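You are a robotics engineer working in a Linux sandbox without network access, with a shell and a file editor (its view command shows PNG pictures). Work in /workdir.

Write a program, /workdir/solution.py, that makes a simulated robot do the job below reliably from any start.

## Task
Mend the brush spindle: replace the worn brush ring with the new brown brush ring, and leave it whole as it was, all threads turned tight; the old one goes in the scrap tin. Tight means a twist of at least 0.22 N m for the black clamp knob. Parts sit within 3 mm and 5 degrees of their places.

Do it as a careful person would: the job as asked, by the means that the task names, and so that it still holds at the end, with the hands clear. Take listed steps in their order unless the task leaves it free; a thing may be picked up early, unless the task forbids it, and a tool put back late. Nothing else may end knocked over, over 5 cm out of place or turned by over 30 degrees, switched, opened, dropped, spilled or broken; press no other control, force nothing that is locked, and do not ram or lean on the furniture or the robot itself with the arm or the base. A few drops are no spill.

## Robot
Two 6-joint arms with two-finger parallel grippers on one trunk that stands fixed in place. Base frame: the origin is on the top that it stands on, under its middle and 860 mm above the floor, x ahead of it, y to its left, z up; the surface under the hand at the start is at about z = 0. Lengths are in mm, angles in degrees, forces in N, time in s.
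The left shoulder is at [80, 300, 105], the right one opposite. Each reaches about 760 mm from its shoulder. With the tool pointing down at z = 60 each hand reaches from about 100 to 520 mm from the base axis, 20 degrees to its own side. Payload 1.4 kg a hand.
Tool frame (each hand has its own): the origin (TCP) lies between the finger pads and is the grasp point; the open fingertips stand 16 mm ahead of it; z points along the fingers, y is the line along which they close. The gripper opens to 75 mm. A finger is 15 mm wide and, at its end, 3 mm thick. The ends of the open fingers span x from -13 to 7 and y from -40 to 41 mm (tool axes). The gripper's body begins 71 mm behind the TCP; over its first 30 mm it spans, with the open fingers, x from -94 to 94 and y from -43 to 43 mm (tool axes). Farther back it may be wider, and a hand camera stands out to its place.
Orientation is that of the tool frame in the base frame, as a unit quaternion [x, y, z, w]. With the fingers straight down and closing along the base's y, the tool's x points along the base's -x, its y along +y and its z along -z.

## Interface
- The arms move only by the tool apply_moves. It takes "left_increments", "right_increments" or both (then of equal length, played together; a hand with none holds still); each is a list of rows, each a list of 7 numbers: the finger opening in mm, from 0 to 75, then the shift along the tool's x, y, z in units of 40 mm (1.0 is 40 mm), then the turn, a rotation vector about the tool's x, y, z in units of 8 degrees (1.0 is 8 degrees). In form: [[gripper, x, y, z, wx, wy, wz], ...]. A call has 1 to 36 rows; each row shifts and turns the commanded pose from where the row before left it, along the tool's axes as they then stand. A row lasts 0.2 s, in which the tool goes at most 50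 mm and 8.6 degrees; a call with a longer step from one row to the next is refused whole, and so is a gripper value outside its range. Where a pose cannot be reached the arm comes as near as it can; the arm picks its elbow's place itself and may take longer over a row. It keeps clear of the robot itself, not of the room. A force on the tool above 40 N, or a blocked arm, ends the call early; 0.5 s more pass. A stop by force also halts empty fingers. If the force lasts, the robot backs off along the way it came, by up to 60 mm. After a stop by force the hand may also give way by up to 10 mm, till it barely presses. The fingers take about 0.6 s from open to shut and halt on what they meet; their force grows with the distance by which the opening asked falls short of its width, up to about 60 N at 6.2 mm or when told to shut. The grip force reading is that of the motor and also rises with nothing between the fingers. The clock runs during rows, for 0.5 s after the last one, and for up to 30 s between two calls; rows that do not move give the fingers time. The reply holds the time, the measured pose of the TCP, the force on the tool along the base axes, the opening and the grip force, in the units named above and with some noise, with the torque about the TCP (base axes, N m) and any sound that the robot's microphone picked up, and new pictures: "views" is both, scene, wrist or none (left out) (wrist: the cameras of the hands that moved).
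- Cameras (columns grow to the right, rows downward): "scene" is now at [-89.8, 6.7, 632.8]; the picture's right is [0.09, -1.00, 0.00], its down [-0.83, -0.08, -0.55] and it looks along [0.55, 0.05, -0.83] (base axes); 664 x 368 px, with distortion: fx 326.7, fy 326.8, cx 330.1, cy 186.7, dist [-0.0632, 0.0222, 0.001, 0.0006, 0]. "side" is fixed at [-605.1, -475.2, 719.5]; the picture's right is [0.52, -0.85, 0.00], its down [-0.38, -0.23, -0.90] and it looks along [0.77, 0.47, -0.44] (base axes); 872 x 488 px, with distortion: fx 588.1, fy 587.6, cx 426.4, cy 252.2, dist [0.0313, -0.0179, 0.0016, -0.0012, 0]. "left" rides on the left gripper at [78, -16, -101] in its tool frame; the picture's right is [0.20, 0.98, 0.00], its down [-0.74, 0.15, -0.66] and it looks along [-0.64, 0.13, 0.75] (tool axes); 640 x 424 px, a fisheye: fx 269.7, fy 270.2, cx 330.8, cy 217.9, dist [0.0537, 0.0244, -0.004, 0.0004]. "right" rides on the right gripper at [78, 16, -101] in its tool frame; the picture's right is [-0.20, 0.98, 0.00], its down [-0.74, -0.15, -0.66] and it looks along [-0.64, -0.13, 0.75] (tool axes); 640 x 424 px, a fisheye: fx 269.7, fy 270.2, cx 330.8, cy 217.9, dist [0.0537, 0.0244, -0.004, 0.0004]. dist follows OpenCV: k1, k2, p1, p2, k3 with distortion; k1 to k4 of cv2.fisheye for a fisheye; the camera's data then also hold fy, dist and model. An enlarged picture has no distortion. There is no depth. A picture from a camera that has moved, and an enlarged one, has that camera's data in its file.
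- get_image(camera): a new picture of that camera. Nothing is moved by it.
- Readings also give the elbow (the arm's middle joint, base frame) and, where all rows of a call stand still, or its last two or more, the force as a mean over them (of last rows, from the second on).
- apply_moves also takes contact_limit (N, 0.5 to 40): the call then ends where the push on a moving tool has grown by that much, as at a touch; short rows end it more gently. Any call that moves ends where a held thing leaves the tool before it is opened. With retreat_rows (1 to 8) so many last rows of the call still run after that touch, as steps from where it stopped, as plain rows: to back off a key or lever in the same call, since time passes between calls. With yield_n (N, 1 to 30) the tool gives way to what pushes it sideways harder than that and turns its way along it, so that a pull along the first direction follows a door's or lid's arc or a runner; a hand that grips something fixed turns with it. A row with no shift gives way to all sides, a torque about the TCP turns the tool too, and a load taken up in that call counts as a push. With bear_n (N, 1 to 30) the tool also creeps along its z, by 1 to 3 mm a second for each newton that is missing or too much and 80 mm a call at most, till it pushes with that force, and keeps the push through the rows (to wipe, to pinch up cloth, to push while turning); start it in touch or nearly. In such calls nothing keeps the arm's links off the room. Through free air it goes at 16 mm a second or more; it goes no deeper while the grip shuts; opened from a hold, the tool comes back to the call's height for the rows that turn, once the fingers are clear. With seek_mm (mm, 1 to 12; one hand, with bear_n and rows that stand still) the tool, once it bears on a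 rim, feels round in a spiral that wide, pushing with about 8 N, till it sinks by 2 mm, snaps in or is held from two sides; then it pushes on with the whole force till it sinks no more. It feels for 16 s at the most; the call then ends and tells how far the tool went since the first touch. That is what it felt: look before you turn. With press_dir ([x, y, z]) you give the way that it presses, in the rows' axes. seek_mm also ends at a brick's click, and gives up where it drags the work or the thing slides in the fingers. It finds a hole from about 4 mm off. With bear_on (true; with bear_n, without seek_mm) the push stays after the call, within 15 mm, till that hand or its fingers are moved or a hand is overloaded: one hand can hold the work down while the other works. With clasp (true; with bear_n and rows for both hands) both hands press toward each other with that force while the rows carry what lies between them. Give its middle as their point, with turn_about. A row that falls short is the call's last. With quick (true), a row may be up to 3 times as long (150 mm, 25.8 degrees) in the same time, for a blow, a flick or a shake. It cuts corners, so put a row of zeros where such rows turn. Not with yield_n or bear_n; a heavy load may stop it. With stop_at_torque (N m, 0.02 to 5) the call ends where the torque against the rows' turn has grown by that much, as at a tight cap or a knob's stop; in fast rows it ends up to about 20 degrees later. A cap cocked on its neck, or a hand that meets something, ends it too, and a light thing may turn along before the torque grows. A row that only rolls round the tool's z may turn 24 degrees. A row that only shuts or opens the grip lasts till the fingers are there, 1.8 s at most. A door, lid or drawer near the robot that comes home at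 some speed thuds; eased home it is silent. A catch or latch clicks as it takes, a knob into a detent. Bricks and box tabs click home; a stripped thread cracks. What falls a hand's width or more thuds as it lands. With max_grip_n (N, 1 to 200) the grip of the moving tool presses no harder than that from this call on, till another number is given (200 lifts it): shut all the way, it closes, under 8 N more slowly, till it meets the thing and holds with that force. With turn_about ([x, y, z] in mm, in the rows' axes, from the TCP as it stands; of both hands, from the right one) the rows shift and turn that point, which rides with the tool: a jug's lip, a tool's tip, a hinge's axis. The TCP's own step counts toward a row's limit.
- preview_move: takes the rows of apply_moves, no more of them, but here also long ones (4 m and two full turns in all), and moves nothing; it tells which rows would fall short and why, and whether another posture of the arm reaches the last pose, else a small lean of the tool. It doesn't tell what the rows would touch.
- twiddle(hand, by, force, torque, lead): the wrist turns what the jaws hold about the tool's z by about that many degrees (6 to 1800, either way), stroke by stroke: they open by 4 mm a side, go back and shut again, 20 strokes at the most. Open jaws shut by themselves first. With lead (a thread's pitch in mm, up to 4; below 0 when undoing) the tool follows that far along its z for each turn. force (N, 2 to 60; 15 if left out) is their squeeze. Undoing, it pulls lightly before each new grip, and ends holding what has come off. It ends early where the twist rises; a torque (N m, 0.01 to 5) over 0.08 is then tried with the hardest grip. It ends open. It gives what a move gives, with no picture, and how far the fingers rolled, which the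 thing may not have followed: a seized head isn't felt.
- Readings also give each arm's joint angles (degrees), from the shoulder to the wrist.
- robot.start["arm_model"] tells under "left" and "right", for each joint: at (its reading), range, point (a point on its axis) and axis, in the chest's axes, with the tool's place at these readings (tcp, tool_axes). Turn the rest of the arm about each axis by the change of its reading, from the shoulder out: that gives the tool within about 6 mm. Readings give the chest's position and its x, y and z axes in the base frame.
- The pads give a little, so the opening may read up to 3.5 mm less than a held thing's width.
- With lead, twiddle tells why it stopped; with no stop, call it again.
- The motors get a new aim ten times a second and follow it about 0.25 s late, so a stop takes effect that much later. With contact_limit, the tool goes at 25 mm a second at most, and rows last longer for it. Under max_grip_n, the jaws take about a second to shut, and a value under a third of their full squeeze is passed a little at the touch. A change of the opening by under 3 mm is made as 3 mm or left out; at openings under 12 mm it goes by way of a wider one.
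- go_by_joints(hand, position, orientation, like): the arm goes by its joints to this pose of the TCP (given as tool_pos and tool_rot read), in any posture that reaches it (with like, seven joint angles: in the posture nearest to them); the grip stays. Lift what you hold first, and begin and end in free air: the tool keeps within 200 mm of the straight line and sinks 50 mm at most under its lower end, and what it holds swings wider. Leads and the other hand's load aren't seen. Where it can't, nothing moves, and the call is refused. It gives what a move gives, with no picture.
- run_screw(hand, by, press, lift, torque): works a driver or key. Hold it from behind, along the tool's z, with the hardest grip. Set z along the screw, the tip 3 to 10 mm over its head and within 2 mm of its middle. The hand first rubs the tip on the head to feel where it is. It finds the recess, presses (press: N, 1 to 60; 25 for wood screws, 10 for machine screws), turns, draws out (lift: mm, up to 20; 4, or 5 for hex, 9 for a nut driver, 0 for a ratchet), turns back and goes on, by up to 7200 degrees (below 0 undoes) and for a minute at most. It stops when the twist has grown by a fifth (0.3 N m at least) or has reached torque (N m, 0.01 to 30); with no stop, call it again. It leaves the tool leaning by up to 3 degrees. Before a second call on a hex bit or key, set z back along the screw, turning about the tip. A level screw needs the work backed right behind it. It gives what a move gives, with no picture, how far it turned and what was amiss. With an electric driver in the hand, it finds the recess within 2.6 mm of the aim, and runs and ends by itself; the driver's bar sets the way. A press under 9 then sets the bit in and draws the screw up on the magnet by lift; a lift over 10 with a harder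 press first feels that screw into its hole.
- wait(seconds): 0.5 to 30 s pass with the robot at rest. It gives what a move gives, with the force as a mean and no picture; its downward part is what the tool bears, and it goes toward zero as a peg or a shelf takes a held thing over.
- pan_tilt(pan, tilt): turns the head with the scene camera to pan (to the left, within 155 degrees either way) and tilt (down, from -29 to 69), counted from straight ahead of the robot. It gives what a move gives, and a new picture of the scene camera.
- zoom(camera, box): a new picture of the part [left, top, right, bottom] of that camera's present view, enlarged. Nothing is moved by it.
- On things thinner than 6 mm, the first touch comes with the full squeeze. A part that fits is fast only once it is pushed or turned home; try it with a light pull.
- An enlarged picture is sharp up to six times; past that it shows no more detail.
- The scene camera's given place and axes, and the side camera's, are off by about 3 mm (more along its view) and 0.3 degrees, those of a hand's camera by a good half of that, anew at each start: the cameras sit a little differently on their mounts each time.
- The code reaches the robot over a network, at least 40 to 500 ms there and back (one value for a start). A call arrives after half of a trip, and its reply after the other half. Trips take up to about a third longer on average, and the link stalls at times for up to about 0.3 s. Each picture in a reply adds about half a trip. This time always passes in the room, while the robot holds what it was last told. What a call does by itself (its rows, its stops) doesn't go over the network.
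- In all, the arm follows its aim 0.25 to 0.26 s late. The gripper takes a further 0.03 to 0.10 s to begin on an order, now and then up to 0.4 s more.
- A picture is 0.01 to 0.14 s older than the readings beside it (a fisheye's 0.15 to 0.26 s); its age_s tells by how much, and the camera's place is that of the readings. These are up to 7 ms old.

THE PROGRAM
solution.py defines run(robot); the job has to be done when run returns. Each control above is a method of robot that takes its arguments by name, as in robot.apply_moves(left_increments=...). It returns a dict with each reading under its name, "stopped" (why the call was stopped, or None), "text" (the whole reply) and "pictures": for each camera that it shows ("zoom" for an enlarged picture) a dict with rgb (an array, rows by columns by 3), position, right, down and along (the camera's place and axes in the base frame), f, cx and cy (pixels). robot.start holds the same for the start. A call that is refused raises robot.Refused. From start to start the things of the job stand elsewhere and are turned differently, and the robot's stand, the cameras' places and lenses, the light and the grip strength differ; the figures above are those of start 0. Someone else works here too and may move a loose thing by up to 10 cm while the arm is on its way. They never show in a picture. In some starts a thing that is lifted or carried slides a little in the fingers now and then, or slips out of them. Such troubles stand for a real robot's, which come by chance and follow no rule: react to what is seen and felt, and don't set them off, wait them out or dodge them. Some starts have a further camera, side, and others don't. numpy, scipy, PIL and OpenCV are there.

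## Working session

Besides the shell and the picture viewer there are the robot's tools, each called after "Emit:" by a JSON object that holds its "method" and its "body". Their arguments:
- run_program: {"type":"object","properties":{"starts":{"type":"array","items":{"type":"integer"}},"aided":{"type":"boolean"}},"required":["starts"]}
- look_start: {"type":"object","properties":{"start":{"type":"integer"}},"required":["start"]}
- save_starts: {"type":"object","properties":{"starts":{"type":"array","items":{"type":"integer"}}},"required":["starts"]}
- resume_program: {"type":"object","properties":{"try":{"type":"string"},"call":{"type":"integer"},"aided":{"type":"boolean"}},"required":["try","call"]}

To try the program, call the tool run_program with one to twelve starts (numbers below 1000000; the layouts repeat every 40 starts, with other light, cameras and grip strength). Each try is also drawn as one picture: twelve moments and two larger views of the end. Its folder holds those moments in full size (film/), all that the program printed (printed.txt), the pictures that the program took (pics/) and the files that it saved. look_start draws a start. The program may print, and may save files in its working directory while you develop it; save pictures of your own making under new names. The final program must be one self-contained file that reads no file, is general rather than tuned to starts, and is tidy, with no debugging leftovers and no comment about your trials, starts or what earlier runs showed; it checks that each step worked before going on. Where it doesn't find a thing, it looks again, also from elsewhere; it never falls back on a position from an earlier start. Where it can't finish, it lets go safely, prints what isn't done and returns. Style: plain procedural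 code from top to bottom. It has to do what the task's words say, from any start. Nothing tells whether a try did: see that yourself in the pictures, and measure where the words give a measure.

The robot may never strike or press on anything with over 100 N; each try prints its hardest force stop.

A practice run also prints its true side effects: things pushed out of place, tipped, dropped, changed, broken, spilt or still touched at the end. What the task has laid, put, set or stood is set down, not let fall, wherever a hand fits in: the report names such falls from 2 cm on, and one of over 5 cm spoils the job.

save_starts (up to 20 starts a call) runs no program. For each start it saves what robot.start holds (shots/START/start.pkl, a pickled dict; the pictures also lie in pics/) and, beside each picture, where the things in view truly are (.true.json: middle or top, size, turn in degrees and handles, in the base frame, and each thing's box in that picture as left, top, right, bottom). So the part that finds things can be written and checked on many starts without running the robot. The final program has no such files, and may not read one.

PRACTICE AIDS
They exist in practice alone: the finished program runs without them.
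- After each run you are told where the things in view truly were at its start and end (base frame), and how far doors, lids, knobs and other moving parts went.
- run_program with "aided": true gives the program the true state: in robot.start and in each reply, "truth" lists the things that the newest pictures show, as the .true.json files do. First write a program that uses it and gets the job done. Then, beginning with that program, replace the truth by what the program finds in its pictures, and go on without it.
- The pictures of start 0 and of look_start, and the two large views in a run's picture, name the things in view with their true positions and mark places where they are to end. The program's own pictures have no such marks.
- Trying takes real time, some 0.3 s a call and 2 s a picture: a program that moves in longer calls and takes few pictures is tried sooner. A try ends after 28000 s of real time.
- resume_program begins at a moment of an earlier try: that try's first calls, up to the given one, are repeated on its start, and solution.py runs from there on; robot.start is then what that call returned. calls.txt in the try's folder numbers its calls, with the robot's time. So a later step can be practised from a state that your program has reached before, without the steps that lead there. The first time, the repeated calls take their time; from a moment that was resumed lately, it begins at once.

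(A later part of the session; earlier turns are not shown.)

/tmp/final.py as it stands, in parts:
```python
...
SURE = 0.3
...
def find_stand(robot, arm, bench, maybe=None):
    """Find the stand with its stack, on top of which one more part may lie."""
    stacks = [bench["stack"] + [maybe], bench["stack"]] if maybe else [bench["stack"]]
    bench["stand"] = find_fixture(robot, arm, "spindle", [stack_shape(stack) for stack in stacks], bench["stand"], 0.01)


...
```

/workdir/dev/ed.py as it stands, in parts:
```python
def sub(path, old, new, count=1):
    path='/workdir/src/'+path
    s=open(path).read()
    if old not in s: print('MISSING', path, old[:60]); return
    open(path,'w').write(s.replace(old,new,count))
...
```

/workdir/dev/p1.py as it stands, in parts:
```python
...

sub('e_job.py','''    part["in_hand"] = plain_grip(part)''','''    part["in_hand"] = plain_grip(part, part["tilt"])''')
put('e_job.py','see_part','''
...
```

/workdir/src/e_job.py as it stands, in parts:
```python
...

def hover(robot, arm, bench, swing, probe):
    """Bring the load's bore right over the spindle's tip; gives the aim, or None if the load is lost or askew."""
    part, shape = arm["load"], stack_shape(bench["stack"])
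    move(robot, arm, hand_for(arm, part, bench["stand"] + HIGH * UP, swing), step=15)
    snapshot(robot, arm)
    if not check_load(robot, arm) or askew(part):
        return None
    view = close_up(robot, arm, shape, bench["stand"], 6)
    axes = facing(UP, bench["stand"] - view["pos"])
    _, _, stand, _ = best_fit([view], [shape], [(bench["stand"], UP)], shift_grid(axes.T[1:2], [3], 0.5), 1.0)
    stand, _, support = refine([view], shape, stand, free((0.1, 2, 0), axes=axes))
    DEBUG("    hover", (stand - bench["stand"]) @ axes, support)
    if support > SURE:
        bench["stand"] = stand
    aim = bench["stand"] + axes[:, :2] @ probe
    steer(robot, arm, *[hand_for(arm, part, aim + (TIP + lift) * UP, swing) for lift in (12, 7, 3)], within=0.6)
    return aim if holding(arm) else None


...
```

```bash
cd /workdir; grep -h " hover " runs/01[567]_*/log.txt | awk '{print $NF}' | sort -n | awk '{a[NR]=$1} END {print NR; for(i=1;i<=15;i++) printf "%s ", a[i]; print ""; print a[int(NR/2)], a[NR]}'; cat src/b_see.py
```

```text
178
0.21 0.3 0.32 0.34 0.35 0.36 0.39 0.39 0.4 0.4 0.4 0.41 0.42 0.42 0.44 
0.57 0.74


# ---------------------------------------------------------------- shapes and their outlines

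# A shape is a list of coaxial cylinders (radius, foot, top, edges); the letters name the edges
# that show in a picture: t the top rim, b the bottom rim, s the sides. A bore has no height.
# A rim that isn't round has one radius for each angle in ROUND, and its thing one shape for each way it may face.
ROUND = np.radians(np.arange(0, 360, 2))
NECK = [(16.0, 20.0, 30.0, "tbs"), (15.0, 30.0, 31.0, "t"), (6.2, 31.0, 31.0, "t")]
BRUSH = [(35.0, 1.0, 15.5, ""), (22.0, 15.5, 19.0, "t"), (21.0, 19.0, 20.0, "t")] + NECK
FELT = [(37.6, 1.5, 19.0, "tbs"), (30.3, 19.0, 19.0, "t"), (21.0, 19.0, 20.0, "t")] + NECK
SPACER = [(12.6, 0.1, 0.7, "b"), (13.0, 0.7, 11.3, "s"), (12.3, 11.3, 12.0, "t"), (6.1, 12.0, 12.0, "t")]
WASHER = [(17.6, 0.1, 0.7, "b"), (18.0, 0.7, 8.3, "s"), (17.3, 8.3, 9.0, "t"), (6.1, 9.0, 9.0, "t")]
SPINDLE = [(20.0, 12.0, 23.3, "tbs"), (19.3, 23.3, 24.0, "t"), (5.0, 24.0, 147.5, "s"), (4.0, 150.0, 157.3, "bs"), (3.0, 157.3, 159.0, "t")]
KNOBS = [[(11.0, 0.0, 6.0, "bs"), (17.6 * star, 6.7, 17.9, "tb"), (15.8 * star, 17.9, 20.0, "t"), (4.6 * star, 20.0, 20.0, "t")]
         for star in 1 + 0.07 * np.cos(6 * (ROUND - np.radians(np.arange(0, 60, 5))[:, None]))]
TINS = [[(61.2 * (np.cos(angles) ** 22 + np.sin(angles) ** 22) ** (-1 / 22), 1.0, 28.0, "t")]
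        for angles in ROUND - np.radians(np.arange(0, 90, 2))[:, None]]

FINGER = [(6, 0, 16), (-5, 0, 16), (6, 3, 16), (-5, 3, 16), (-40, 0, -38), (-40, 0, -70), (13, 0, -70),
          (-30, 30, -70), (13, 30, -70), (13, 30, -55)]
PALM = [(x, y, z) for x in (-40, 13) for y in (-75, 75) for z in (-130, -68)]
FINGER_FACES, PALM_FACES = ConvexHull(FINGER).equations, ConvexHull(PALM).equations
BENCH_LOW, BENCH_HIGH = np.array([60.0, -420.0]), np.array([560.0, 480.0])


def raised(shape, by):
    return [(radius, foot + by, top + by, edges) for radius, foot, top, edges in shape]


def behind_hand(view, points, margin=1.5):
    """Which points the camera's own hand hides, with what it holds."""
    eye = (view["pos"] - view["tool_pos"]) @ view["tool_rot"]
    local = (points - view["tool_pos"]) @ view["tool_rot"]
    jaw = np.array([0, view["opening"] / 2, 0])
    hidden = np.zeros(len(points), bool)
    for faces, mirror, shift in ((FINGER_FACES, [1, 1, 1], jaw), (FINGER_FACES, [1, -1, 1], jaw), (PALM_FACES, [1, 1, 1], 0)):
        start = faces[:, :3] @ (eye * mirror - shift) + faces[:, 3] - margin
        rate = ((local - eye) * mirror) @ faces[:, :3].T
        crossing = -start / np.where(np.abs(rate) < 1e-9, 1e-9, rate)
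        hidden |= np.where(rate < 0, crossing, 0).max(1) < np.where(rate < 0, 1, crossing).min(1).clip(max=1)
    if view["load"]:
        shape, foot_point, axis = view["load"]
        axes = facing(axis, eye)
        hidden |= behind_shape(shape, (eye - foot_point) @ axes, (local - foot_point) @ axes)
    return hidden


def behind_shape(shape, eye, points):
    """Which points the shape hides from the eye; all is given in the shape's own axes."""
    way = eye - points
    rise = np.where(np.abs(way[:, 2]) < 1e-9, 1e-9, way[:, 2])
    nearest = -(points[:, :2] * way[:, :2]).sum(1) / (way[:, :2] ** 2).sum(1)
    hidden = np.zeros(len(points), bool)
    for radius, foot, top, _ in shape:
        if top - foot > 0.5:
            low, high = np.sort([(foot + 0.1 - points[:, 2]) / rise, (top - 0.1 - points[:, 2]) / rise], axis=0)
            closest = points[:, :2] + np.clip(nearest, np.maximum(low, 0), high)[:, None] * way[:, :2]
            hidden |= (high > 0) & (np.linalg.norm(closest, axis=1) < np.min(radius) - 0.1)
    return hidden


def facing(axis, way):
    """Axes with z along the axis and x towards way."""
    side = unit(np.cross(axis, way))
    return np.column_stack([np.cross(side, axis), side, axis])


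def in_picture(view, pixels, margin=3):
    height, width = view["rgb"].shape[:2]
    inside = (pixels > margin).all(-1) & (pixels < [width - 1 - margin, height - 1 - margin]).all(-1)
    if view["lens"].get("model") == "fisheye":
        inside &= np.linalg.norm(pixels - [width / 2, height / 2], axis=-1) < 0.48 * width
    return inside


def outline(view, shape, foot_point, axis=UP, spacing=1.5):
    """Points on the visible edges of a shape, and the edges' normals in the picture."""
    axes = facing(axis, view["pos"] - foot_point)
    eye = (view["pos"] - foot_point) @ axes
    points, tangents = [], []
    for radius, foot, top, edges in shape:
        angles = np.linspace(0, 2 * np.pi, max(16, int(6 * np.min(radius) / spacing)), endpoint=False)
        radii = np.interp(angles + np.arctan2(axes[1, 0], axes[0, 0]), ROUND, radius + 0 * ROUND, period=2 * np.pi)
        rim = radii[:, None] * np.column_stack([np.cos(angles), np.sin(angles), 0 * angles])
        for letter, height in (("t", top), ("b", foot)):
            if letter in edges:
                points.append(rim + height * UP)
                tangents.append(unit(np.roll(rim, -1, 0) - np.roll(rim, 1, 0)))
        if "s" in edges:
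            heights = np.arange(foot + 1, top - 0.9, spacing)[:, None]
            graze = np.degrees(np.arccos(min(1, radius / eye[0])))
            for angle in (graze, -graze):
                points.append(radius * heading(angle) + heights * UP)
                tangents.append(np.tile(UP, (len(heights), 1)))
    points, tangents = np.vstack(points), np.vstack(tangents)
    seen = ~behind_shape(shape, eye, points)
    points, tangents = points[seen] @ axes.T + foot_point, tangents[seen] @ axes.T
    pixels = project(view, points)
    normals = unit(project(view, points + 0.2 * tangents) - pixels) @ [[0, 1], [-1, 0]]
    seen = in_picture(view, pixels) & ~behind_hand(view, points)
    return points[seen], normals[seen]


# ---------------------------------------------------------------- fitting shapes to pictures

def sample(image, pixels):
    flat = pixels.reshape(-1, 2).astype(np.float32)
    padded = np.vstack([flat, np.zeros((-len(flat) % 1024 + 1024, 2), np.float32)]).reshape(-1, 1024, 2)
    values = cv2.remap(image, padded, None, cv2.INTER_LINEAR)
    return values.reshape(-1, *image.shape[2:])[:len(flat)].reshape(*pixels.shape[:-1], *image.shape[2:])


def slopes(view, blur):
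    """Slopes of brightness and of two colour differences along the picture's columns and rows."""
    if ("slopes", blur) not in view:
        mix = np.float32([[0.58, 1.1, 0.6], [0.58, -1.1, 0.6], [0.58, 0, -1.2]])
        image = cv2.GaussianBlur((16 * np.sqrt(view["rgb"] + np.float32(12))) @ mix, (0, 0), blur)
        view["slopes", blur] = [cv2.Sobel(image, cv2.CV_32F, *order, scale=blur / 8) for order in ((1, 0), (0, 1))]
    return view["slopes", blur]


def edge_field(view, blur):
    """Direction of the edges as (cos, sin) of the doubled angle, fading where they are faint."""
    if ("edges", blur) not in view:
        dx, dy = slopes({"rgb": view["rgb"]}, blur)
        xx, yy, xy = (dx * dx).sum(2), (dy * dy).sum(2), (dx * dy).sum(2)
        view["edges", blur] = np.dstack([xx - yy, 2 * xy]) / (xx + yy + 25)[..., None]
    return view["edges", blur]


def pixels_per_mm(view, point):
    across = unit(np.cross(point - view["pos"], view["rot"][:, 1]))
    return np.linalg.norm(project(view, point + across) - project(view, point))


def outline_scores(views, shape, foot_point, shifts, grain, axis=UP):
    """How well the outline lies on edges, from about 0 to 1, for each shift of the shape."""
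    total, count = np.zeros(len(shifts)), 0
    for view in views:
        points, normals = outline(view, shape, foot_point, axis, spacing=max(1.5, 1.5 * grain))
        blur = float(np.clip(np.round(grain * pixels_per_mm(view, foot_point)) / 2, 0.8, 6))
        doubled = np.column_stack([normals[:, 0] ** 2 - normals[:, 1] ** 2, 2 * normals[:, 0] * normals[:, 1]])
        total += (sample(edge_field(view, blur), project(view, points + shifts[:, None])) * doubled).sum((1, 2))
        count += len(points)
    return total / (count + 15)


def shift_grid(ways, reaches, grain):
    """All shifts along these directions, each up to its reach."""
    steps = np.meshgrid(*[np.arange(-(reach // grain), reach // grain + 1) * grain for reach in reaches])
    return np.column_stack([step.ravel() for step in steps]) @ np.array(ways, float)


def edge_offsets(view, pixels, normals, reach, blur):
    """Distance along each normal to the clearest edge within reach, and how clear that is."""
    steps = np.linspace(-reach, reach, 21)
    dx, dy = (sample(slope, pixels[:, None] + steps[:, None] * normals[:, None]) for slope in slopes(view, blur))
    nx, ny = normals[:, 0, None, None], normals[:, 1, None, None]
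    across, along = np.linalg.norm(dx * nx + dy * ny, axis=2), np.linalg.norm(dx * ny - dy * nx, axis=2)
    left, middle, right = across[:, :-2], across[:, 1:-1], across[:, 2:]
    clear = np.where((middle >= left) & (middle > right), np.maximum(middle - 2 * along[:, 1:-1], 0), 0)
    best = (np.arange(len(pixels)), (np.sqrt(clear) * np.exp(-(steps[1:-1] / reach) ** 2)).argmax(1))
    between = 0.5 * (right - left)[best] / np.maximum((2 * middle - left - right)[best], 1e-6)
    return steps[1:-1][best[1]] + np.clip(between, -1, 1) * reach / 10, clear[best] ** 2 / (clear[best] ** 2 + 9)


def refine(views, shape, foot_point, freedoms, axis=UP):
    """Settle the shape on the edges. Each row of freedoms is a likely shift and turn (about the foot point)."""
    freedoms, amounts = np.array(freedoms, float), np.zeros(len(freedoms))
    point, direction = foot_point, axis
    for reach in (2.0, 1.5, 1.2, 1.0, 0.8, 0.8, 0.8):
        hessian, gradient, support, count = np.eye(len(amounts)), -amounts, 0, 0
        for view in views:
            points, normals = outline(view, shape, point, direction, spacing=1.0)
            scale, pixels = pixels_per_mm(view, point), project(view, points)
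            blur = float(np.clip(np.round(0.6 * scale) / 2, 0.8, 3))
            offsets, clear = edge_offsets(view, pixels, normals, max(reach * scale, 1.5), blur)
            motions = freedoms[:, None, :3] + np.cross(np.radians(freedoms[:, None, 3:]), points - point)
            jac = ((project(view, points + 0.01 * motions) - pixels) * normals).sum(2).T / 0.01
            noise = max(0.35 * reach * scale, 0.5)
            weight = clear / (1 + (offsets / noise) ** 2)
            hessian, gradient = hessian + jac.T @ (jac * weight[:, None]) / (2 * noise) ** 2, gradient + jac.T @ (weight * offsets) / (2 * noise) ** 2
            support, count = support + weight.sum(), count + len(points)
        amounts = amounts + np.linalg.solve(hessian, gradient)
        change = amounts @ freedoms
        point, direction = foot_point + change[:3], turn(change[3:]) @ axis
    return point, direction, support / (count + 10)


def free(shift=(0, 0, 0), lean=(0, 0, 0), axes=np.eye(3)):
    """Freedoms for refine: likely shifts along, and turns about, the given axes."""
    rows = block_diag(axes.T * np.array(shift)[:, None], axes.T * np.array(lean)[:, None])
    return rows[rows.any(1)]


def best_fit(views, shapes, poses, shifts, grain):
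    """Score, shape, foot point and axis of the best among these shapes, poses and shifts."""
    fits = []
    for shape in shapes:
        for foot_point, axis in poses:
            scores = outline_scores(views, shape, foot_point, shifts, grain, axis)
            fits.append((scores.max(), shape, foot_point + shifts[scores.argmax()], axis))
    return max(fits, key=lambda fit: fit[0])


def hop(view, shape, fit, freedoms):
    """A fit may hang on the wrong edge of a chamfer: try beside it and along the sight for a clearly better one."""
    foot_point, axis, support = fit
    ways = facing(unit(foot_point - view["pos"]), UP)
    shifts = ((0, 0, -4), (0, 0, 4), (0, 0, 8), (-1, 0, 0), (1, 0, 0), (1, 0, 4), (-1, 0, 4))
    best = max((refine([view], shape, foot_point + ways @ shift, freedoms, axis) for shift in shifts), key=lambda other: other[2])
    DEBUG("    HOP", foot_point, support, best[0], best[2]) if best[2] > support + 0.1 else 0
    return hop(view, shape, best, freedoms) if best[2] > support + 0.1 else fit


def close_fit(view, shapes, poses, shifts, freedoms, count):
    """Refine the first pose as it is and the likeliest shifted ones, a few at each distance from the camera.

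    Gives foot point, axis and support of the best fit; the first pose wins where there is little to choose.
    """
    starts = []
    for foot_point, axis in poses:
        layers = np.round(shifts @ unit(foot_point - view["pos"]) / 3)
        scores = np.array([outline_scores([view], shape, foot_point, shifts, 1.5, axis) for shape in shapes])
        for layer in np.unique(layers):
            kind, shift = np.unravel_index(np.where(layers == layer, scores, -1).argmax(), scores.shape)
            starts.append((scores[kind, shift], shapes[kind], foot_point + shifts[shift], axis))
    starts.sort(key=lambda start: -start[0])
    starts = [(0, starts[0][1], *poses[0])] + starts[:count]
    fits = [refine([view], shape, foot_point, freedoms, axis) for _, shape, foot_point, axis in starts]
    best = np.argmax([fit[2] + 0.04 * (number == 0) for number, fit in enumerate(fits)])
    return hop(view, starts[best][1], refine([view], starts[best][1], fits[best][0], freedoms, fits[best][1]), freedoms)


def likely_places(views, shapes, centre, radius, heights, grain):
    """Foot points within radius of centre at which the shape may stand, the best first."""
    tiles = [centre * FLAT + shift for shift in shift_grid(np.eye(3)[:2], (radius, radius), 60) if np.linalg.norm(shift) <= radius]
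    shifts, fits = shift_grid(np.eye(3)[:2], (32, 32), grain), []
    for tile in tiles:
        seen_in = [view for view in views if in_picture(view, project(view, tile), -20)]
        if seen_in and BENCH_LOW[0] < tile[0] < BENCH_HIGH[0] and BENCH_LOW[1] < tile[1] < BENCH_HIGH[1]:
            fits.append(best_fit(seen_in, shapes, [(tile + height * UP, UP) for height in heights], shifts, grain))
    places = []
    for _, _, place, _ in sorted(fits, key=lambda fit: -fit[0]):
        if all(np.linalg.norm(place - other) > 20 for other in places):
            places.append(place)
            DEBUG("    likely", place, [fit[0] for fit in fits if fit[2] is place][0]) if len(places) < 4 else 0
    return places
```

```bash
cd /workdir; cat src/a_kin.py; cat dev/final.py; cat dev/ed.py
```

```text
"""Replace the worn brush ring on the polisher spindle.

Each arm first calibrates itself from the pictures of its hand camera. The parts then come off
the spindle one by one and go back in the reverse order, with the new ring at the bottom.
Lengths are in mm, angles in degrees unless a name says otherwise.
"""
from contextlib import suppress

import cv2
import numpy as np
from scipy.linalg import block_diag
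from scipy.spatial import ConvexHull, cKDTree
from scipy.spatial.transform import Rotation

UP = np.array([0.0, 0.0, 1.0])
FLAT = np.array([1.0, 1.0, 0.0])
JOINTS = [0, 1, 3, 4, 5, 6]
WRIST = 3


# ---------------------------------------------------------------- geometry and kinematics

def turn(vector):
    """Rotation matrix of a rotation vector in degrees."""
    return Rotation.from_rotvec(vector, degrees=True).as_matrix()


def turn_between(start, end):
    """Rotation vector in degrees, in base axes, that takes one orientation to the other."""
    return Rotation.from_matrix(end @ start.T).as_rotvec(degrees=True)


def unit(v):
    return v / np.maximum(np.linalg.norm(v, axis=-1, keepdims=True), 1e-12)


def righting(axis):
    """The smallest rotation that makes this axis point up."""
    return turn(np.degrees(np.arccos(np.clip(axis[2], -1, 1))) * unit(np.cross(axis, UP)))


def heading(azimuth):
    return np.array([np.cos(np.radians(azimuth)), np.sin(np.radians(azimuth)), 0.0])


def hand_axes(azimuth, tilt, roll=0.0):
    """Fingers pointing down, leant forward by tilt along azimuth, and rolled about themselves."""
    return turn(azimuth * UP) @ turn([0, -tilt, 0]) @ np.diag([-1.0, 1.0, -1.0]) @ turn(roll * UP)


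def squared_up(axes):
    u, _, v = np.linalg.svd(axes)
    return u @ v


def cross_matrices(v):
    return np.cross(np.eye(3), v[..., None, :])


def chain(arm, q):
    """Joint axes, points on them and the tool pose for the joint angles q."""
    rot, shift = np.eye(3), arm["chest"]
    steps = turn(arm["axes"] * (q - arm["zero"])[:, None])
    axes, points = np.empty((6, 3)), np.empty((6, 3))
    for j, (axis, point, step) in enumerate(zip(arm["axes"], arm["points"], steps)):
        axes[j], points[j] = rot @ axis, rot @ point + shift
        shift = shift + rot @ (point - step @ point)
        rot = rot @ step
    return axes, points, rot @ arm["tcp"] + shift, rot @ arm["tool"]


def jacobian(axes, points, at):
    """Shift of the point `at` and turn of the hand for one degree of each joint."""
    return np.vstack([np.radians(np.cross(axes, at - points)).T, axes.T])


def joint_loads(arm, q):
    """Rough torque of the arm's own weight on each joint, in N m."""
    axes, points, tcp, _ = chain(arm, q)
    lumps = [(1, 1.2, (points[1] + points[2]) / 2), (2, 1.0, (points[2] + points[3]) / 2),
             (3, 0.5, points[4]), (4, 0.4, points[5]), (5, 0.7, (points[5] + tcp) / 2)]
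    loads = np.zeros(6)
    for link, mass, centre in lumps:
        arms = np.cross(centre - points[:link + 1], -0.00981 * mass * UP)
        loads[:link + 1] += (arms * axes[:link + 1]).sum(1)
    return loads


def true_chain(arm, q, play):
    """Like chain, but as the arm truly stands at the readings q."""
    axes, points, tcp, rot = chain(arm, q + arm["offset"] + (USUAL_FLEX + arm["flex"]) * joint_loads(arm, q) + play)
    level, shift = arm["level"], arm["shift"]
    return axes @ level.T, points @ level.T + shift, level @ tcp + shift, level @ rot


def true_pose(arm, q, pos, rot, play):
    """Where the hand truly is when it reads (q, pos, rot)."""
    _, _, pos0, rot0 = chain(arm, q)
    _, _, pos1, rot1 = true_chain(arm, q, play)
    change = rot1 @ rot0.T
    return pos1 + change @ (pos - pos0), change @ rot


def solve_joints(arm, pos, rot):
    """Joint readings that put the hand truly at this pose, and how far they fall short. The wrist's end stop is left aside."""
    low, high = arm["limits"][0], arm["limits"][1] + 30 * np.eye(6)[WRIST]
    q = np.array([arm["axes"][0][2] * azimuth_to(arm, pos), 10.0, 100.0, 40.0, 90.0, 0.0])
    weight = np.array([1.0, 1.0, 1.0, 3.0, 3.0, 3.0])
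    for _ in range(40):
        axes, points, now, now_rot = true_chain(arm, q, arm["play"])
        error = weight * np.r_[pos - now, turn_between(now_rot, rot)]
        jac = weight[:, None] * jacobian(axes, points, now)
        step = np.linalg.solve(jac.T @ jac + 0.01 * np.eye(6), jac.T @ error)
        before, q = q, np.clip(q + step / max(1.0, np.abs(step).max() / 20), low, high)
        if np.abs(q - before).max() < 0.002:
            break
    return q, np.linalg.norm(error)


def wrist_excess(arm, q):
    """By how much the wrist would be too near its end stop, as it reads or as it truly stands."""
    return q[WRIST] + max(arm["offset"][WRIST], 0) + 1.5 - arm["limits"][1][WRIST]


def azimuth_to(arm, pos):
    way = pos[:2] - arm["foot"][:2]
    return np.degrees(np.arctan2(way[1], way[0]))


def read_pose(reply, hand):
    q = np.array(reply[hand + "_joint angles"], float)[JOINTS]
    return q, np.array(reply[hand + "_tool_pos"], float), Rotation.from_quat(reply[hand + "_tool_rot"]).as_matrix()


def opening(arm):
    return arm["reply"][arm["hand"] + "_gripper_width"]


def new_arm(start, hand):
    """Everything that is known about one arm; calibration fills in the errors."""
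    model, lens = start["arm_model"][hand], start["pictures"][hand]
    _, pos, rot = read_pose(start, hand)
    chest = np.array(start["chest position"], float)
    points = np.array(model["point"], float)[JOINTS]
    tool = squared_up(np.array(model["tool_axes"], float).T)
    return {
        "hand": hand, "chest": chest, "foot": (chest + points[0]) * FLAT, "points": points,
        "axes": unit(np.array(model["axis"], float)[JOINTS]), "zero": np.array(model["at"], float)[JOINTS],
        "limits": np.array(model["range"], float)[JOINTS].T, "tcp": np.array(model["tcp"], float), "tool": tool,
        "lens": {key: lens[key] for key in ("f", "fy", "cx", "cy", "dist", "model")},
        "size": lens["rgb"].shape[1::-1], "eye": rot.T @ (lens["position"] - pos), "eye_rot": tool.T @ picture_axes(lens),
        "offset": np.zeros(6), "flex": np.zeros(6), "mount": np.zeros(6), "play": np.zeros(6),
        "level": np.eye(3), "shift": np.zeros(3), "views": [], "map": None,
        "aim": (pos, rot), "reply": start, "grip": 75.0, "load": None,
    }


# ---------------------------------------------------------------- cameras

def picture_axes(picture):
    return squared_up(np.array([picture["right"], picture["down"], picture["along"]], float).T)


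def lens_pixels(lens, local):
    """Pixels of points given in the camera's own axes."""
    x, y, z = local[..., 0], local[..., 1], local[..., 2]
    if lens.get("model") == "fisheye":
        radius = np.maximum(np.hypot(x, y), 1e-9)
        angle = np.arctan2(radius, z)
        scale = angle * np.polyval(np.r_[lens["dist"][::-1], 1], angle ** 2) / radius
    else:
        scale = 1 / np.maximum(z, 1e-3)
    return np.stack([lens["f"] * x * scale + lens["cx"], lens.get("fy", lens["f"]) * y * scale + lens["cy"]], -1)


def lens_rays(lens, pixels):
    """Unit rays, in the camera's own axes, through these pixels."""
    flat = (pixels - [lens["cx"], lens["cy"]]) / [lens["f"], lens.get("fy", lens["f"])]
    if lens.get("model") != "fisheye":
        return unit(np.concatenate([flat, np.ones_like(flat[..., :1])], -1))
    angles = np.linspace(0, 1.7, 2000)
    angle = np.interp(np.linalg.norm(flat, axis=-1), angles * np.polyval(np.r_[lens["dist"][::-1], 1], angles ** 2), angles)
    return np.concatenate([unit(flat) * np.sin(angle)[..., None], np.cos(angle)[..., None]], -1)


def project(view, points):
    return lens_pixels(view["lens"], (points - view["pos"]) @ view["rot"])


def place_view(arm, view):
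    """Work out the true place of the camera, and of the hand, for a picture of this arm."""
    pos, rot = true_pose(arm, view["q"], view["read_pos"], view["read_rot"], view["play"])
    view["pos"], view["rot"] = pos + rot @ arm["mount"][:3], rot @ turn(arm["mount"][3:])
    view["tool_rot"] = rot @ arm["eye_rot"].T
    view["tool_pos"] = pos - view["tool_rot"] @ arm["eye"]
    return view


def new_view(arm, picture):
    lens = {key: picture[key] for key in ("f", "fy", "cx", "cy", "dist", "model") if key in picture}
    return place_view(arm, {
        "rgb": picture["rgb"], "lens": lens, "q": read_pose(arm["reply"], arm["hand"])[0], "play": arm["play"].copy(),
        "read_pos": np.array(picture["position"], float), "read_rot": picture_axes(picture),
        "opening": opening(arm), "load": arm["load"] and (arm["load"]["shapes"][0], *arm["load"]["in_hand"])})


# ---------------------------------------------------------------- self-calibration

PLAY = np.array([0.15, 0.06, 0.07, 0.07, 0.07, 0.07])
SPREAD = np.r_[[0.3, 0.5, 0.5, 3.0, 3.0, 3.0], [0.01, 0.03, 0.04, 0.15, 0.15, 0.15], [2.0] * 3, [0.2] * 3]
USUAL_FLEX = np.array([0.0, 0.04, 0.03, 0.2, 0.2, 0.2])


def add_features(view):
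    grey = cv2.cvtColor(view["rgb"], cv2.COLOR_RGB2GRAY)
    keys, view["marks"] = cv2.SIFT_create(contrastThreshold=0.015, enable_precise_upscale=True).detectAndCompute(grey, None)
    view["pixels"] = np.array([key.pt for key in keys]).reshape(-1, 2)
    view["rays"] = lens_rays(view["lens"], view["pixels"])


def match_views(a, b, slack):
    """Pairs of features that look alike and fit the two cameras' places within slack (radians)."""
    pairs = cv2.BFMatcher().knnMatch(a["marks"], b["marks"], k=2)
    pairs = np.array([(m.queryIdx, m.trainIdx) for m, n in pairs if m.distance < 0.75 * n.distance], int).reshape(-1, 2)
    ray_a, ray_b = a["rays"][pairs[:, 0]] @ a["rot"].T, b["rays"][pairs[:, 1]] @ b["rot"].T
    riding = np.linalg.norm(a["pixels"][pairs[:, 0]] - b["pixels"][pairs[:, 1]], axis=1) < 3
    off_plane = np.abs((ray_a * np.cross(unit(a["pos"] - b["pos"]), ray_b)).sum(1))
    return pairs[(off_plane < slack) & ~riding]


def find_landmarks(views, slack):
    """Chain the matches into landmarks: their places, and their sightings (view, feature, landmark)."""
    parent = {}

    def root(key):
        while parent.setdefault(key, key) != key:
            key = parent[key]
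        return key

    for i, a in enumerate(views):
        for j, b in enumerate(views[:i]):
            for m, n in match_views(a, b, slack):
                parent[root((i, m))] = root((j, n))
    tracks = {}
    for key in list(parent):
        tracks.setdefault(root(key), []).append(key)
    places, sightings = [], []
    for track in tracks.values():
        if len(track) < 3 or len({i for i, _ in track}) < len(track):
            continue
        eyes = np.array([views[i]["pos"] for i, _ in track])
        rays = np.array([views[i]["rot"] @ views[i]["rays"][m] for i, m in track])
        across = np.eye(3) - rays[:, :, None] * rays[:, None, :]
        place = np.linalg.solve(across.sum(0) + 1e-9 * np.eye(3), np.einsum("nij,nj->i", across, eyes))
        distance = np.linalg.norm(place - eyes, axis=1)
        miss = np.linalg.norm(unit(place - eyes) - rays, axis=1)
        if np.ptp(eyes, axis=0).max() > 50 and miss.max() < slack and 120 < distance.min() < 3000:
            sightings += [(i, m, len(places)) for i, m in track]
            places.append(place)
    return np.array(places).reshape(-1, 3), np.array(sightings, int).reshape(-1, 3)


def sighting_terms(places, eyes, rays, focal, scatter):
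    """Robustly weighted misses in pixels, their derivatives by landmark and by camera, and the plain misses."""
    distance = np.linalg.norm(places - eyes, axis=1)[:, None]
    sight = (places - eyes) / distance
    miss = focal * (sight - rays)
    size = np.linalg.norm(miss, axis=1)
    weight = (1 / 0.3 / np.sqrt(1 + (size / scatter) ** 2))[:, None, None]
    by_place = weight * focal * (np.eye(3) - sight[:, :, None] * sight[:, None, :]) / distance[:, :, None]
    by_camera = np.concatenate([-by_place, weight * np.radians(focal) * cross_matrices(rays)], 2)
    return weight[:, 0] * miss, by_place, by_camera, size


def view_jacobian(arm, view):
    axes, points, _, _ = true_chain(arm, view["q"], view["play"])
    return jacobian(axes, points, view["pos"])


def calibrate(arm, slack):
    """Bundle adjustment of joint offsets, joint flex, camera mount, play and landmarks."""
    views = arm["views"]
    places, sightings = find_landmarks(views, slack)
    if len(places) < 40:
        raise RuntimeError(f"the {arm['hand']} hand's camera sees too little")
    count, (seen_in, _, seen) = len(views), sightings.T
    local = np.array([views[i]["rays"][m] for i, m, _ in sightings])
    prior = 1 / np.r_[SPREAD, np.tile(PLAY, count)] ** 2
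    for round_ in range(25):
        eyes, rots = np.array([v["pos"] for v in views]), np.array([v["rot"] for v in views])
        rays = np.einsum("nij,nj->ni", rots[seen_in], local)
        scatter = max(0.4, 150 * slack * 0.7 ** round_)
        miss, by_place, by_camera, size = sighting_terms(places[seen], eyes[seen_in], rays, arm["lens"]["f"], scatter)
        place_h, place_g = np.tile(1e-5 * np.eye(3), (len(places), 1, 1)), np.zeros((len(places), 3))
        camera_h, camera_g = np.zeros((count, 6, 6)), np.zeros((count, 6))
        for jac, hessian, gradient, index in ((by_place, place_h, place_g, seen), (by_camera, camera_h, camera_g, seen_in)):
            np.add.at(hessian, index, jac.transpose(0, 2, 1) @ jac)
            np.add.at(gradient, index, np.einsum("nij,ni->nj", jac, miss))
        link = np.zeros((count, 6, len(places), 3))
        link[seen_in, :, seen, :] = by_camera.transpose(0, 2, 1) @ by_place
        link = link.reshape(6 * count, -1, 3)
        place_inverse = np.linalg.inv(place_h)
        carried = np.einsum("axi,xij->axj", link, place_inverse).reshape(6 * count, -1)
        hessian = block_diag(*camera_h) - carried @ link.reshape(6 * count, -1).T
        gradient = camera_g.ravel() - carried @ place_g.ravel()
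        jacs = [view_jacobian(arm, v) for v in views]
        shared = [np.hstack([j, j * joint_loads(arm, v["q"]), block_diag(v["rot"], v["rot"])]) for j, v in zip(jacs, views)]
        effect = np.hstack([np.vstack(shared), block_diag(*jacs)])
        errors = np.concatenate([arm["offset"], arm["flex"], arm["mount"]] + [v["play"] for v in views])
        step = -np.linalg.solve(effect.T @ hessian @ effect + np.diag(prior), effect.T @ gradient + prior * errors)
        places = places - np.einsum("xij,xj->xi", place_inverse, place_g + np.einsum("axi,a->xi", link, effect @ step))
        arm["offset"], arm["flex"], arm["mount"], *plays = (errors + step).reshape(-1, 6)
        for view, play in zip(views, plays):
            view["play"] = play
            place_view(arm, view)
    good = (size < 0.8) & (np.bincount(seen, size < 0.8)[seen] >= 3)
    arm["map"] = {"places": places[seen[good]], "marks": np.array([views[i]["marks"][m] for i, m, _ in sightings[good]])}


def rebase(arm, old, new, axis=UP):
    """Shift and level the calibrated frame, which the pictures alone leave open: old goes to new, axis goes up."""
    level = righting(axis)
    shift = new - level @ old
    arm["level"], arm["shift"] = level @ arm["level"], level @ arm["shift"] + shift
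    arm["foot"] = (level @ arm["foot"] + shift) * FLAT
    arm["map"]["places"] = arm["map"]["places"] @ level.T + shift
    for view in arm["views"]:
        place_view(arm, view)


def fix_on_map(arm, view):
    """Find the joints' present play from the landmarks that this picture shows."""
    add_features(view)
    places, marks = arm["map"]["places"], arm["map"]["marks"]
    near = cKDTree(project(view, places)).query_ball_point(view["pixels"], 6.0)
    pairs = []
    for feature, options in enumerate(near):
        if options:
            unlike = np.linalg.norm(marks[options] - view["marks"][feature], axis=1)
            if unlike.min() < 230:
                pairs.append((feature, options[unlike.argmin()]))
    if len(pairs) < 15:
        return
    features, landmarks = np.array(pairs).T
    for scatter in (3, 2, 1, 0.6, 0.4, 0.4, 0.4):
        rays = view["rays"][features] @ view["rot"].T
        miss, _, by_camera, _ = sighting_terms(places[landmarks], view["pos"], rays, arm["lens"]["f"], scatter)
        jac = by_camera.reshape(-1, 6) @ view_jacobian(arm, view)
        prior = 1 / (2 * PLAY) ** 2
        view["play"] = view["play"] - np.linalg.solve(jac.T @ jac + np.diag(prior), jac.T @ miss.ravel() + prior * view["play"])
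        place_view(arm, view)
    arm["play"] = view["play"].copy()
"""Builds the final solution.py: src/*.py without the debugging lines; reports unused names."""
import ast, glob, re, sys
text = ''.join(open(f).read() for f in sorted(glob.glob('/workdir/src/*.py')))
text = re.sub(r'(?m)^ +(DEBUG|KEEP|STAGE)\(.*\n', '', text)
assert not re.search(r'DEBUG|KEEP|STAGE', text)
tree = ast.parse(text)
loads = {n.id for n in ast.walk(tree) if isinstance(n, ast.Name) and isinstance(n.ctx, ast.Load)}
for node in tree.body:
    names = [node.name] if isinstance(node, ast.FunctionDef) else [a.asname or a.name for a in node.names] if isinstance(node, (ast.Import, ast.ImportFrom)) else \
        [n.id for t in node.targets for n in ast.walk(t) if isinstance(n, ast.Name)] if isinstance(node, ast.Assign) else []
    for name in names:
        if name not in loads and name != 'run': print('unused global', name)
    if isinstance(node, ast.FunctionDef):
        used = {n.id for n in ast.walk(node) if isinstance(n, ast.Name) and isinstance(n.ctx, ast.Load)}
        made = {n.id for n in ast.walk(node) if isinstance(n, ast.Name) and isinstance(n.ctx, ast.Store)} | {a.arg for a in node.args.args + node.args.kwonlyargs}
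        for name in made - used - {'_'}: print('unused in', node.name, name)
        import builtins
        known = made | set(dir(builtins)) | {a.arg for n in ast.walk(node) if isinstance(n, (ast.Lambda, ast.FunctionDef)) for a in n.args.args + [x for x in (n.args.vararg, n.args.kwarg) if x]} | {n.name for n in ast.walk(node) if isinstance(n, (ast.FunctionDef, ast.ExceptHandler))}
        glob_names = {n.name for n in tree.body if isinstance(n, ast.FunctionDef)} | {x.id for n in tree.body if isinstance(n, ast.Assign) for t in n.targets for x in ast.walk(t) if isinstance(x, ast.Name)} | {a.asname or a.name for n in tree.body if isinstance(n, (ast.Import, ast.ImportFrom)) for a in n.names}
        for name in used - known - glob_names: print('UNDEFINED in', node.name, name)
print(len(text.split('\n')), 'lines; longest', max(map(len, text.split('\n'))))
open(sys.argv[1] if len(sys.argv) > 1 else '/workdir/solution.py', 'w').write(text)
def sub(path, old, new, count=1):
    path='/workdir/src/'+path
    s=open(path).read()
    if old not in s: print('MISSING', path, old[:60]); return
    open(path,'w').write(s.replace(old,new,count))
def put(path, name, text):
    """replace top-level function `name` by text"""
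    import re
    path='/workdir/src/'+path
    s=open(path).read(); a=s.index('\ndef %s('%name)+1
    m=re.search(r'\n\n\n(?=\S)', s[a:]); b=a+m.start()+1 if m else len(s)
    open(path,'w').write(s[:a]+text.strip('\n')+'\n'+s[b:] if text.strip() else s[:a]+s[b+2:])
```

```bash
cd /workdir/dev; python3 - <<'EOF'
from ed import *
sub('e_job.py', 'def hover(robot, arm, bench, swing, probe):', 'def hover(robot, arm, bench, swing, probe, first=True):')
sub('e_job.py', '''        bench["stand"] = stand
    aim = bench''', '''        bench["stand"] = stand
    elif support < SURE / 2 and first:
        find_stand(robot, arm, bench)
        return hover(robot, arm, bench, swing, probe, first=False)
    aim = bench''')
EOF
cd ..; python3 dev/final.py /tmp/f.py; awk 'length>120 {print FILENAME": "FNR": "length": "$0}' /tmp/f.py | cut -c1-200
```

```text
1470 lines; longest 150
/tmp/f.py: 105: 127:     """Joint readings that put the hand truly at this pose, and how far they fall short. The wrist's end stop is left aside."""
/tmp/f.py: 151: 122:         "size": lens["rgb"].shape[1::-1], "eye": rot.T @ (lens["position"] - pos), "eye_rot": tool.T @ picture_axes(lens),
/tmp/f.py: 182: 124:     angle = np.interp(np.linalg.norm(flat, axis=-1), angles * np.polyval(np.r_[lens["dist"][::-1], 1], angles ** 2), angles)
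/tmp/f.py: 216: 124:     keys, view["marks"] = cv2.SIFT_create(contrastThreshold=0.015, enable_precise_upscale=True).detectAndCompute(grey, None)
/tmp/f.py: 296: 124:         for jac, hessian, gradient, index in ((by_place, place_h, place_g, seen), (by_camera, camera_h, camera_g, seen_in)):
/tmp/f.py: 307: 124:         shared = [np.hstack([j, j * joint_loads(arm, v["q"]), block_diag(v["rot"], v["rot"])]) for j, v in zip(jacs, views)]
/tmp/f.py: 317: 121:     arm["map"] = {"places": places[seen[good]], "marks": np.array([views[i]["marks"][m] for i, m, _ in sightings[good]])}
/tmp/f.py: 350: 128:         view["play"] = view["play"] - np.linalg.solve(jac.T @ jac + np.diag(prior), jac.T @ miss.ravel() + prior * view["play"])
/tmp/f.py: 366: 140: SPINDLE = [(20.0, 12.0, 23.3, "tbs"), (19.3, 23.3, 24.0, "t"), (5.0, 24.0, 147.5, "s"), (4.0, 150.0, 157.3, "bs"), (3.0, 157.3, 159.0, "t")]
/tmp/f.py: 367: 128: KNOBS = [[(11.0, 0.0, 6.0, "bs"), (17.6 * star, 6.7, 17.9, "tb"), (15.8 * star, 17.9, 20.0, "t"), (4.6 * star, 20.0, 20.0, "t")]
/tmp/f.py: 389: 126:     for faces, mirror, shift in ((FINGER_FACES, [1, 1, 1], jaw), (FINGER_FACES, [1, -1, 1], jaw), (PALM_FACES, [1, 1, 1], 0)):
/tmp/f.py: 535: 150:             hessian, gradient = hessian + jac.T @ (jac * weight[:, None]) / (2 * noise) ** 2, gradient + jac.T @ (weight * offsets) / (2 * noise) ** 2
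/tmp/f.py: 564: 130:     best = max((refine([view], shape, foot_point + ways @ shift, freedoms, axis) for shift in shifts), key=lambda other: other[2])
/tmp/f.py: 589: 131:     tiles = [centre * FLAT + shift for shift in shift_grid(np.eye(3)[:2], (radius, radius), 60) if np.linalg.norm(shift) <= radius]
/tmp/f.py: 613: 126:     """The pose that the arm reads when its tool truly has this one. Where the wrist can't bend so far, the hand leans out."""
/tmp/f.py: 635: 122:     """Lead the commanded pose through these poses, in rows of at most `step` mm. A number among them is a new opening."""
/tmp/f.py: 715: 141:     place, _, support = close_fit(view, shapes, [(guess, UP)], shift_grid(np.eye(3), (reach, reach, depth), 1.5), free((2, 2, depth / 2)), 4)
/tmp/f.py: 748: 128:     return abs(grip_tilt(part) - part["tilt"]) > 6 or np.linalg.norm(part["in_hand"][0] - plain_grip(part, part["tilt"])[0]) > 8
/tmp/f.py: 784: 134:         outer = [(np.mean(radius), foot, top, edges if np.isscalar(radius) else "") for radius, foot, top, edges in part["shapes"][0]]
/tmp/f.py: 802: 121: SURVEY = [(260, 5, 215, 25, 0, 0), (210, 30, 220, 22, 10, 25), (230, 60, 220, 22, -10, -25), (340, 68, 225, 25, -20, 10),
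/tmp/f.py: 803: 122:           (370, 42, 225, 28, 15, -45), (340, 15, 220, 28, 25, 45), (280, 40, 240, 42, 0, 0), (300, 25, 215, 20, -15, -15)]
/tmp/f.py: 804: 140: LOOKOUTS = [(220, 30, 220, 20, 0, 0), (220, 62, 220, 20, 0, 0), (220, 0, 220, 20, 0, 0), (350, 55, 225, 25, 0, 0), (350, 20, 225, 25, 0, 0)]
/tmp/f.py: 810: 126:     return arm["foot"] + reach * heading(inward * swing) + height * UP, hand_axes(inward * (swing + yaw), tilt, inward * roll)
/tmp/f.py: 858: 124:         bench["tin"] = search(robot, arm, "scrap tin", TINS, (bench["stand"] + polar_pose(arm, *REST)[0]) / 2, [0.0]) * FLAT
/tmp/f.py: 880: 134:     for back, height, tilt, swing in ((75, 190, 22, -30), (85, 120, 25, -15), (90, 100, 22, 20), (70, 160, 18, 35), (60, 205, 28, 0)):
/tmp/f.py: 910: 121:     """What stands about, as upright cylinders (x, y, radius, top), but for this part and what holds it at this place."""
/tmp/f.py: 913: 148:     found += [(*bench[name][:2], radius, top) for name, radius, top, near in (("stand", girth, 170, 10), ("stand", 85, 12, 60), ("tin", 80, 28, 50))
/tmp/f.py: 915: 136:     found += [(*part["place"][:2], part["radius"] + 3, part["place"][2] + part["height"]) for part in bench["loose"] if part is not but]
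/tmp/f.py: 958: 124:     points = np.stack(np.meshgrid(np.arange(100, 490, CELL), np.arange(-340, 300, CELL), [2.0], indexing="ij"), -1)[:, :, 0]
/tmp/f.py: 959: 121:     rough = np.min([unevenness(view, points, max(part["radius"] + 8, part["width"] / 2 + 18)) for view in views], axis=0)
/tmp/f.py: 969: 127:     cost = 1000 * np.maximum(rough, 0.06) + 0.03 * (np.abs(reach - 320) + np.maximum(across, 190)) + 0.05 * np.minimum(gap, 40)
/tmp/f.py: 973: 142:         if len(spots) < 3 and all(np.linalg.norm(spot - other) > apart for others, apart in ((spots, 50), (refused, 15)) for other in others):
/tmp/f.py: 1017: 121:     """Foot point and axis of the gripped part in the tool's axes, and how well that fits. It may have slid and swung."""
/tmp/f.py: 1024: 134:     point, direction, support = close_fit({**view, "load": None}, part["shapes"], poses, shifts, free((2, 1, 2), (1, 3, 0), axes), 16)
/tmp/f.py: 1070: 124:     """Lower the load in short steps until it has fallen `give` mm behind or is at the height `lowest`; gives its height."""
/tmp/f.py: 1105: 122:         if clear and move(robot, arm, hand_for(arm, part, spot * FLAT + 13 * UP, swing), step=8, contact_limit=GUARD) < 7:
/tmp/f.py: 1130: 127:         return right_colour(view, part, place) and all(np.linalg.norm(place - other["place"]) > 15 for other in bench["loose"])
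/tmp/f.py: 1424: 124:     between = [new_part("lower spacer", [SPACER], 26, 3, 44, "right"), new_part("black ring", [BRUSH], 32, 22, 33, "right"),
/tmp/f.py: 1425: 122:                new_part("upper spacer", [SPACER], 26, 3, 30, "right"), new_part("felt ring", [FELT], 32, 22, 30, "right"),
/tmp/f.py: 1435: 133:     book(bench, new, "loose", search(robot, arm, new["name"], new["shapes"], (bench["stand"] + polar_pose(arm, *REST)[0]) / 2, [2.0],
```

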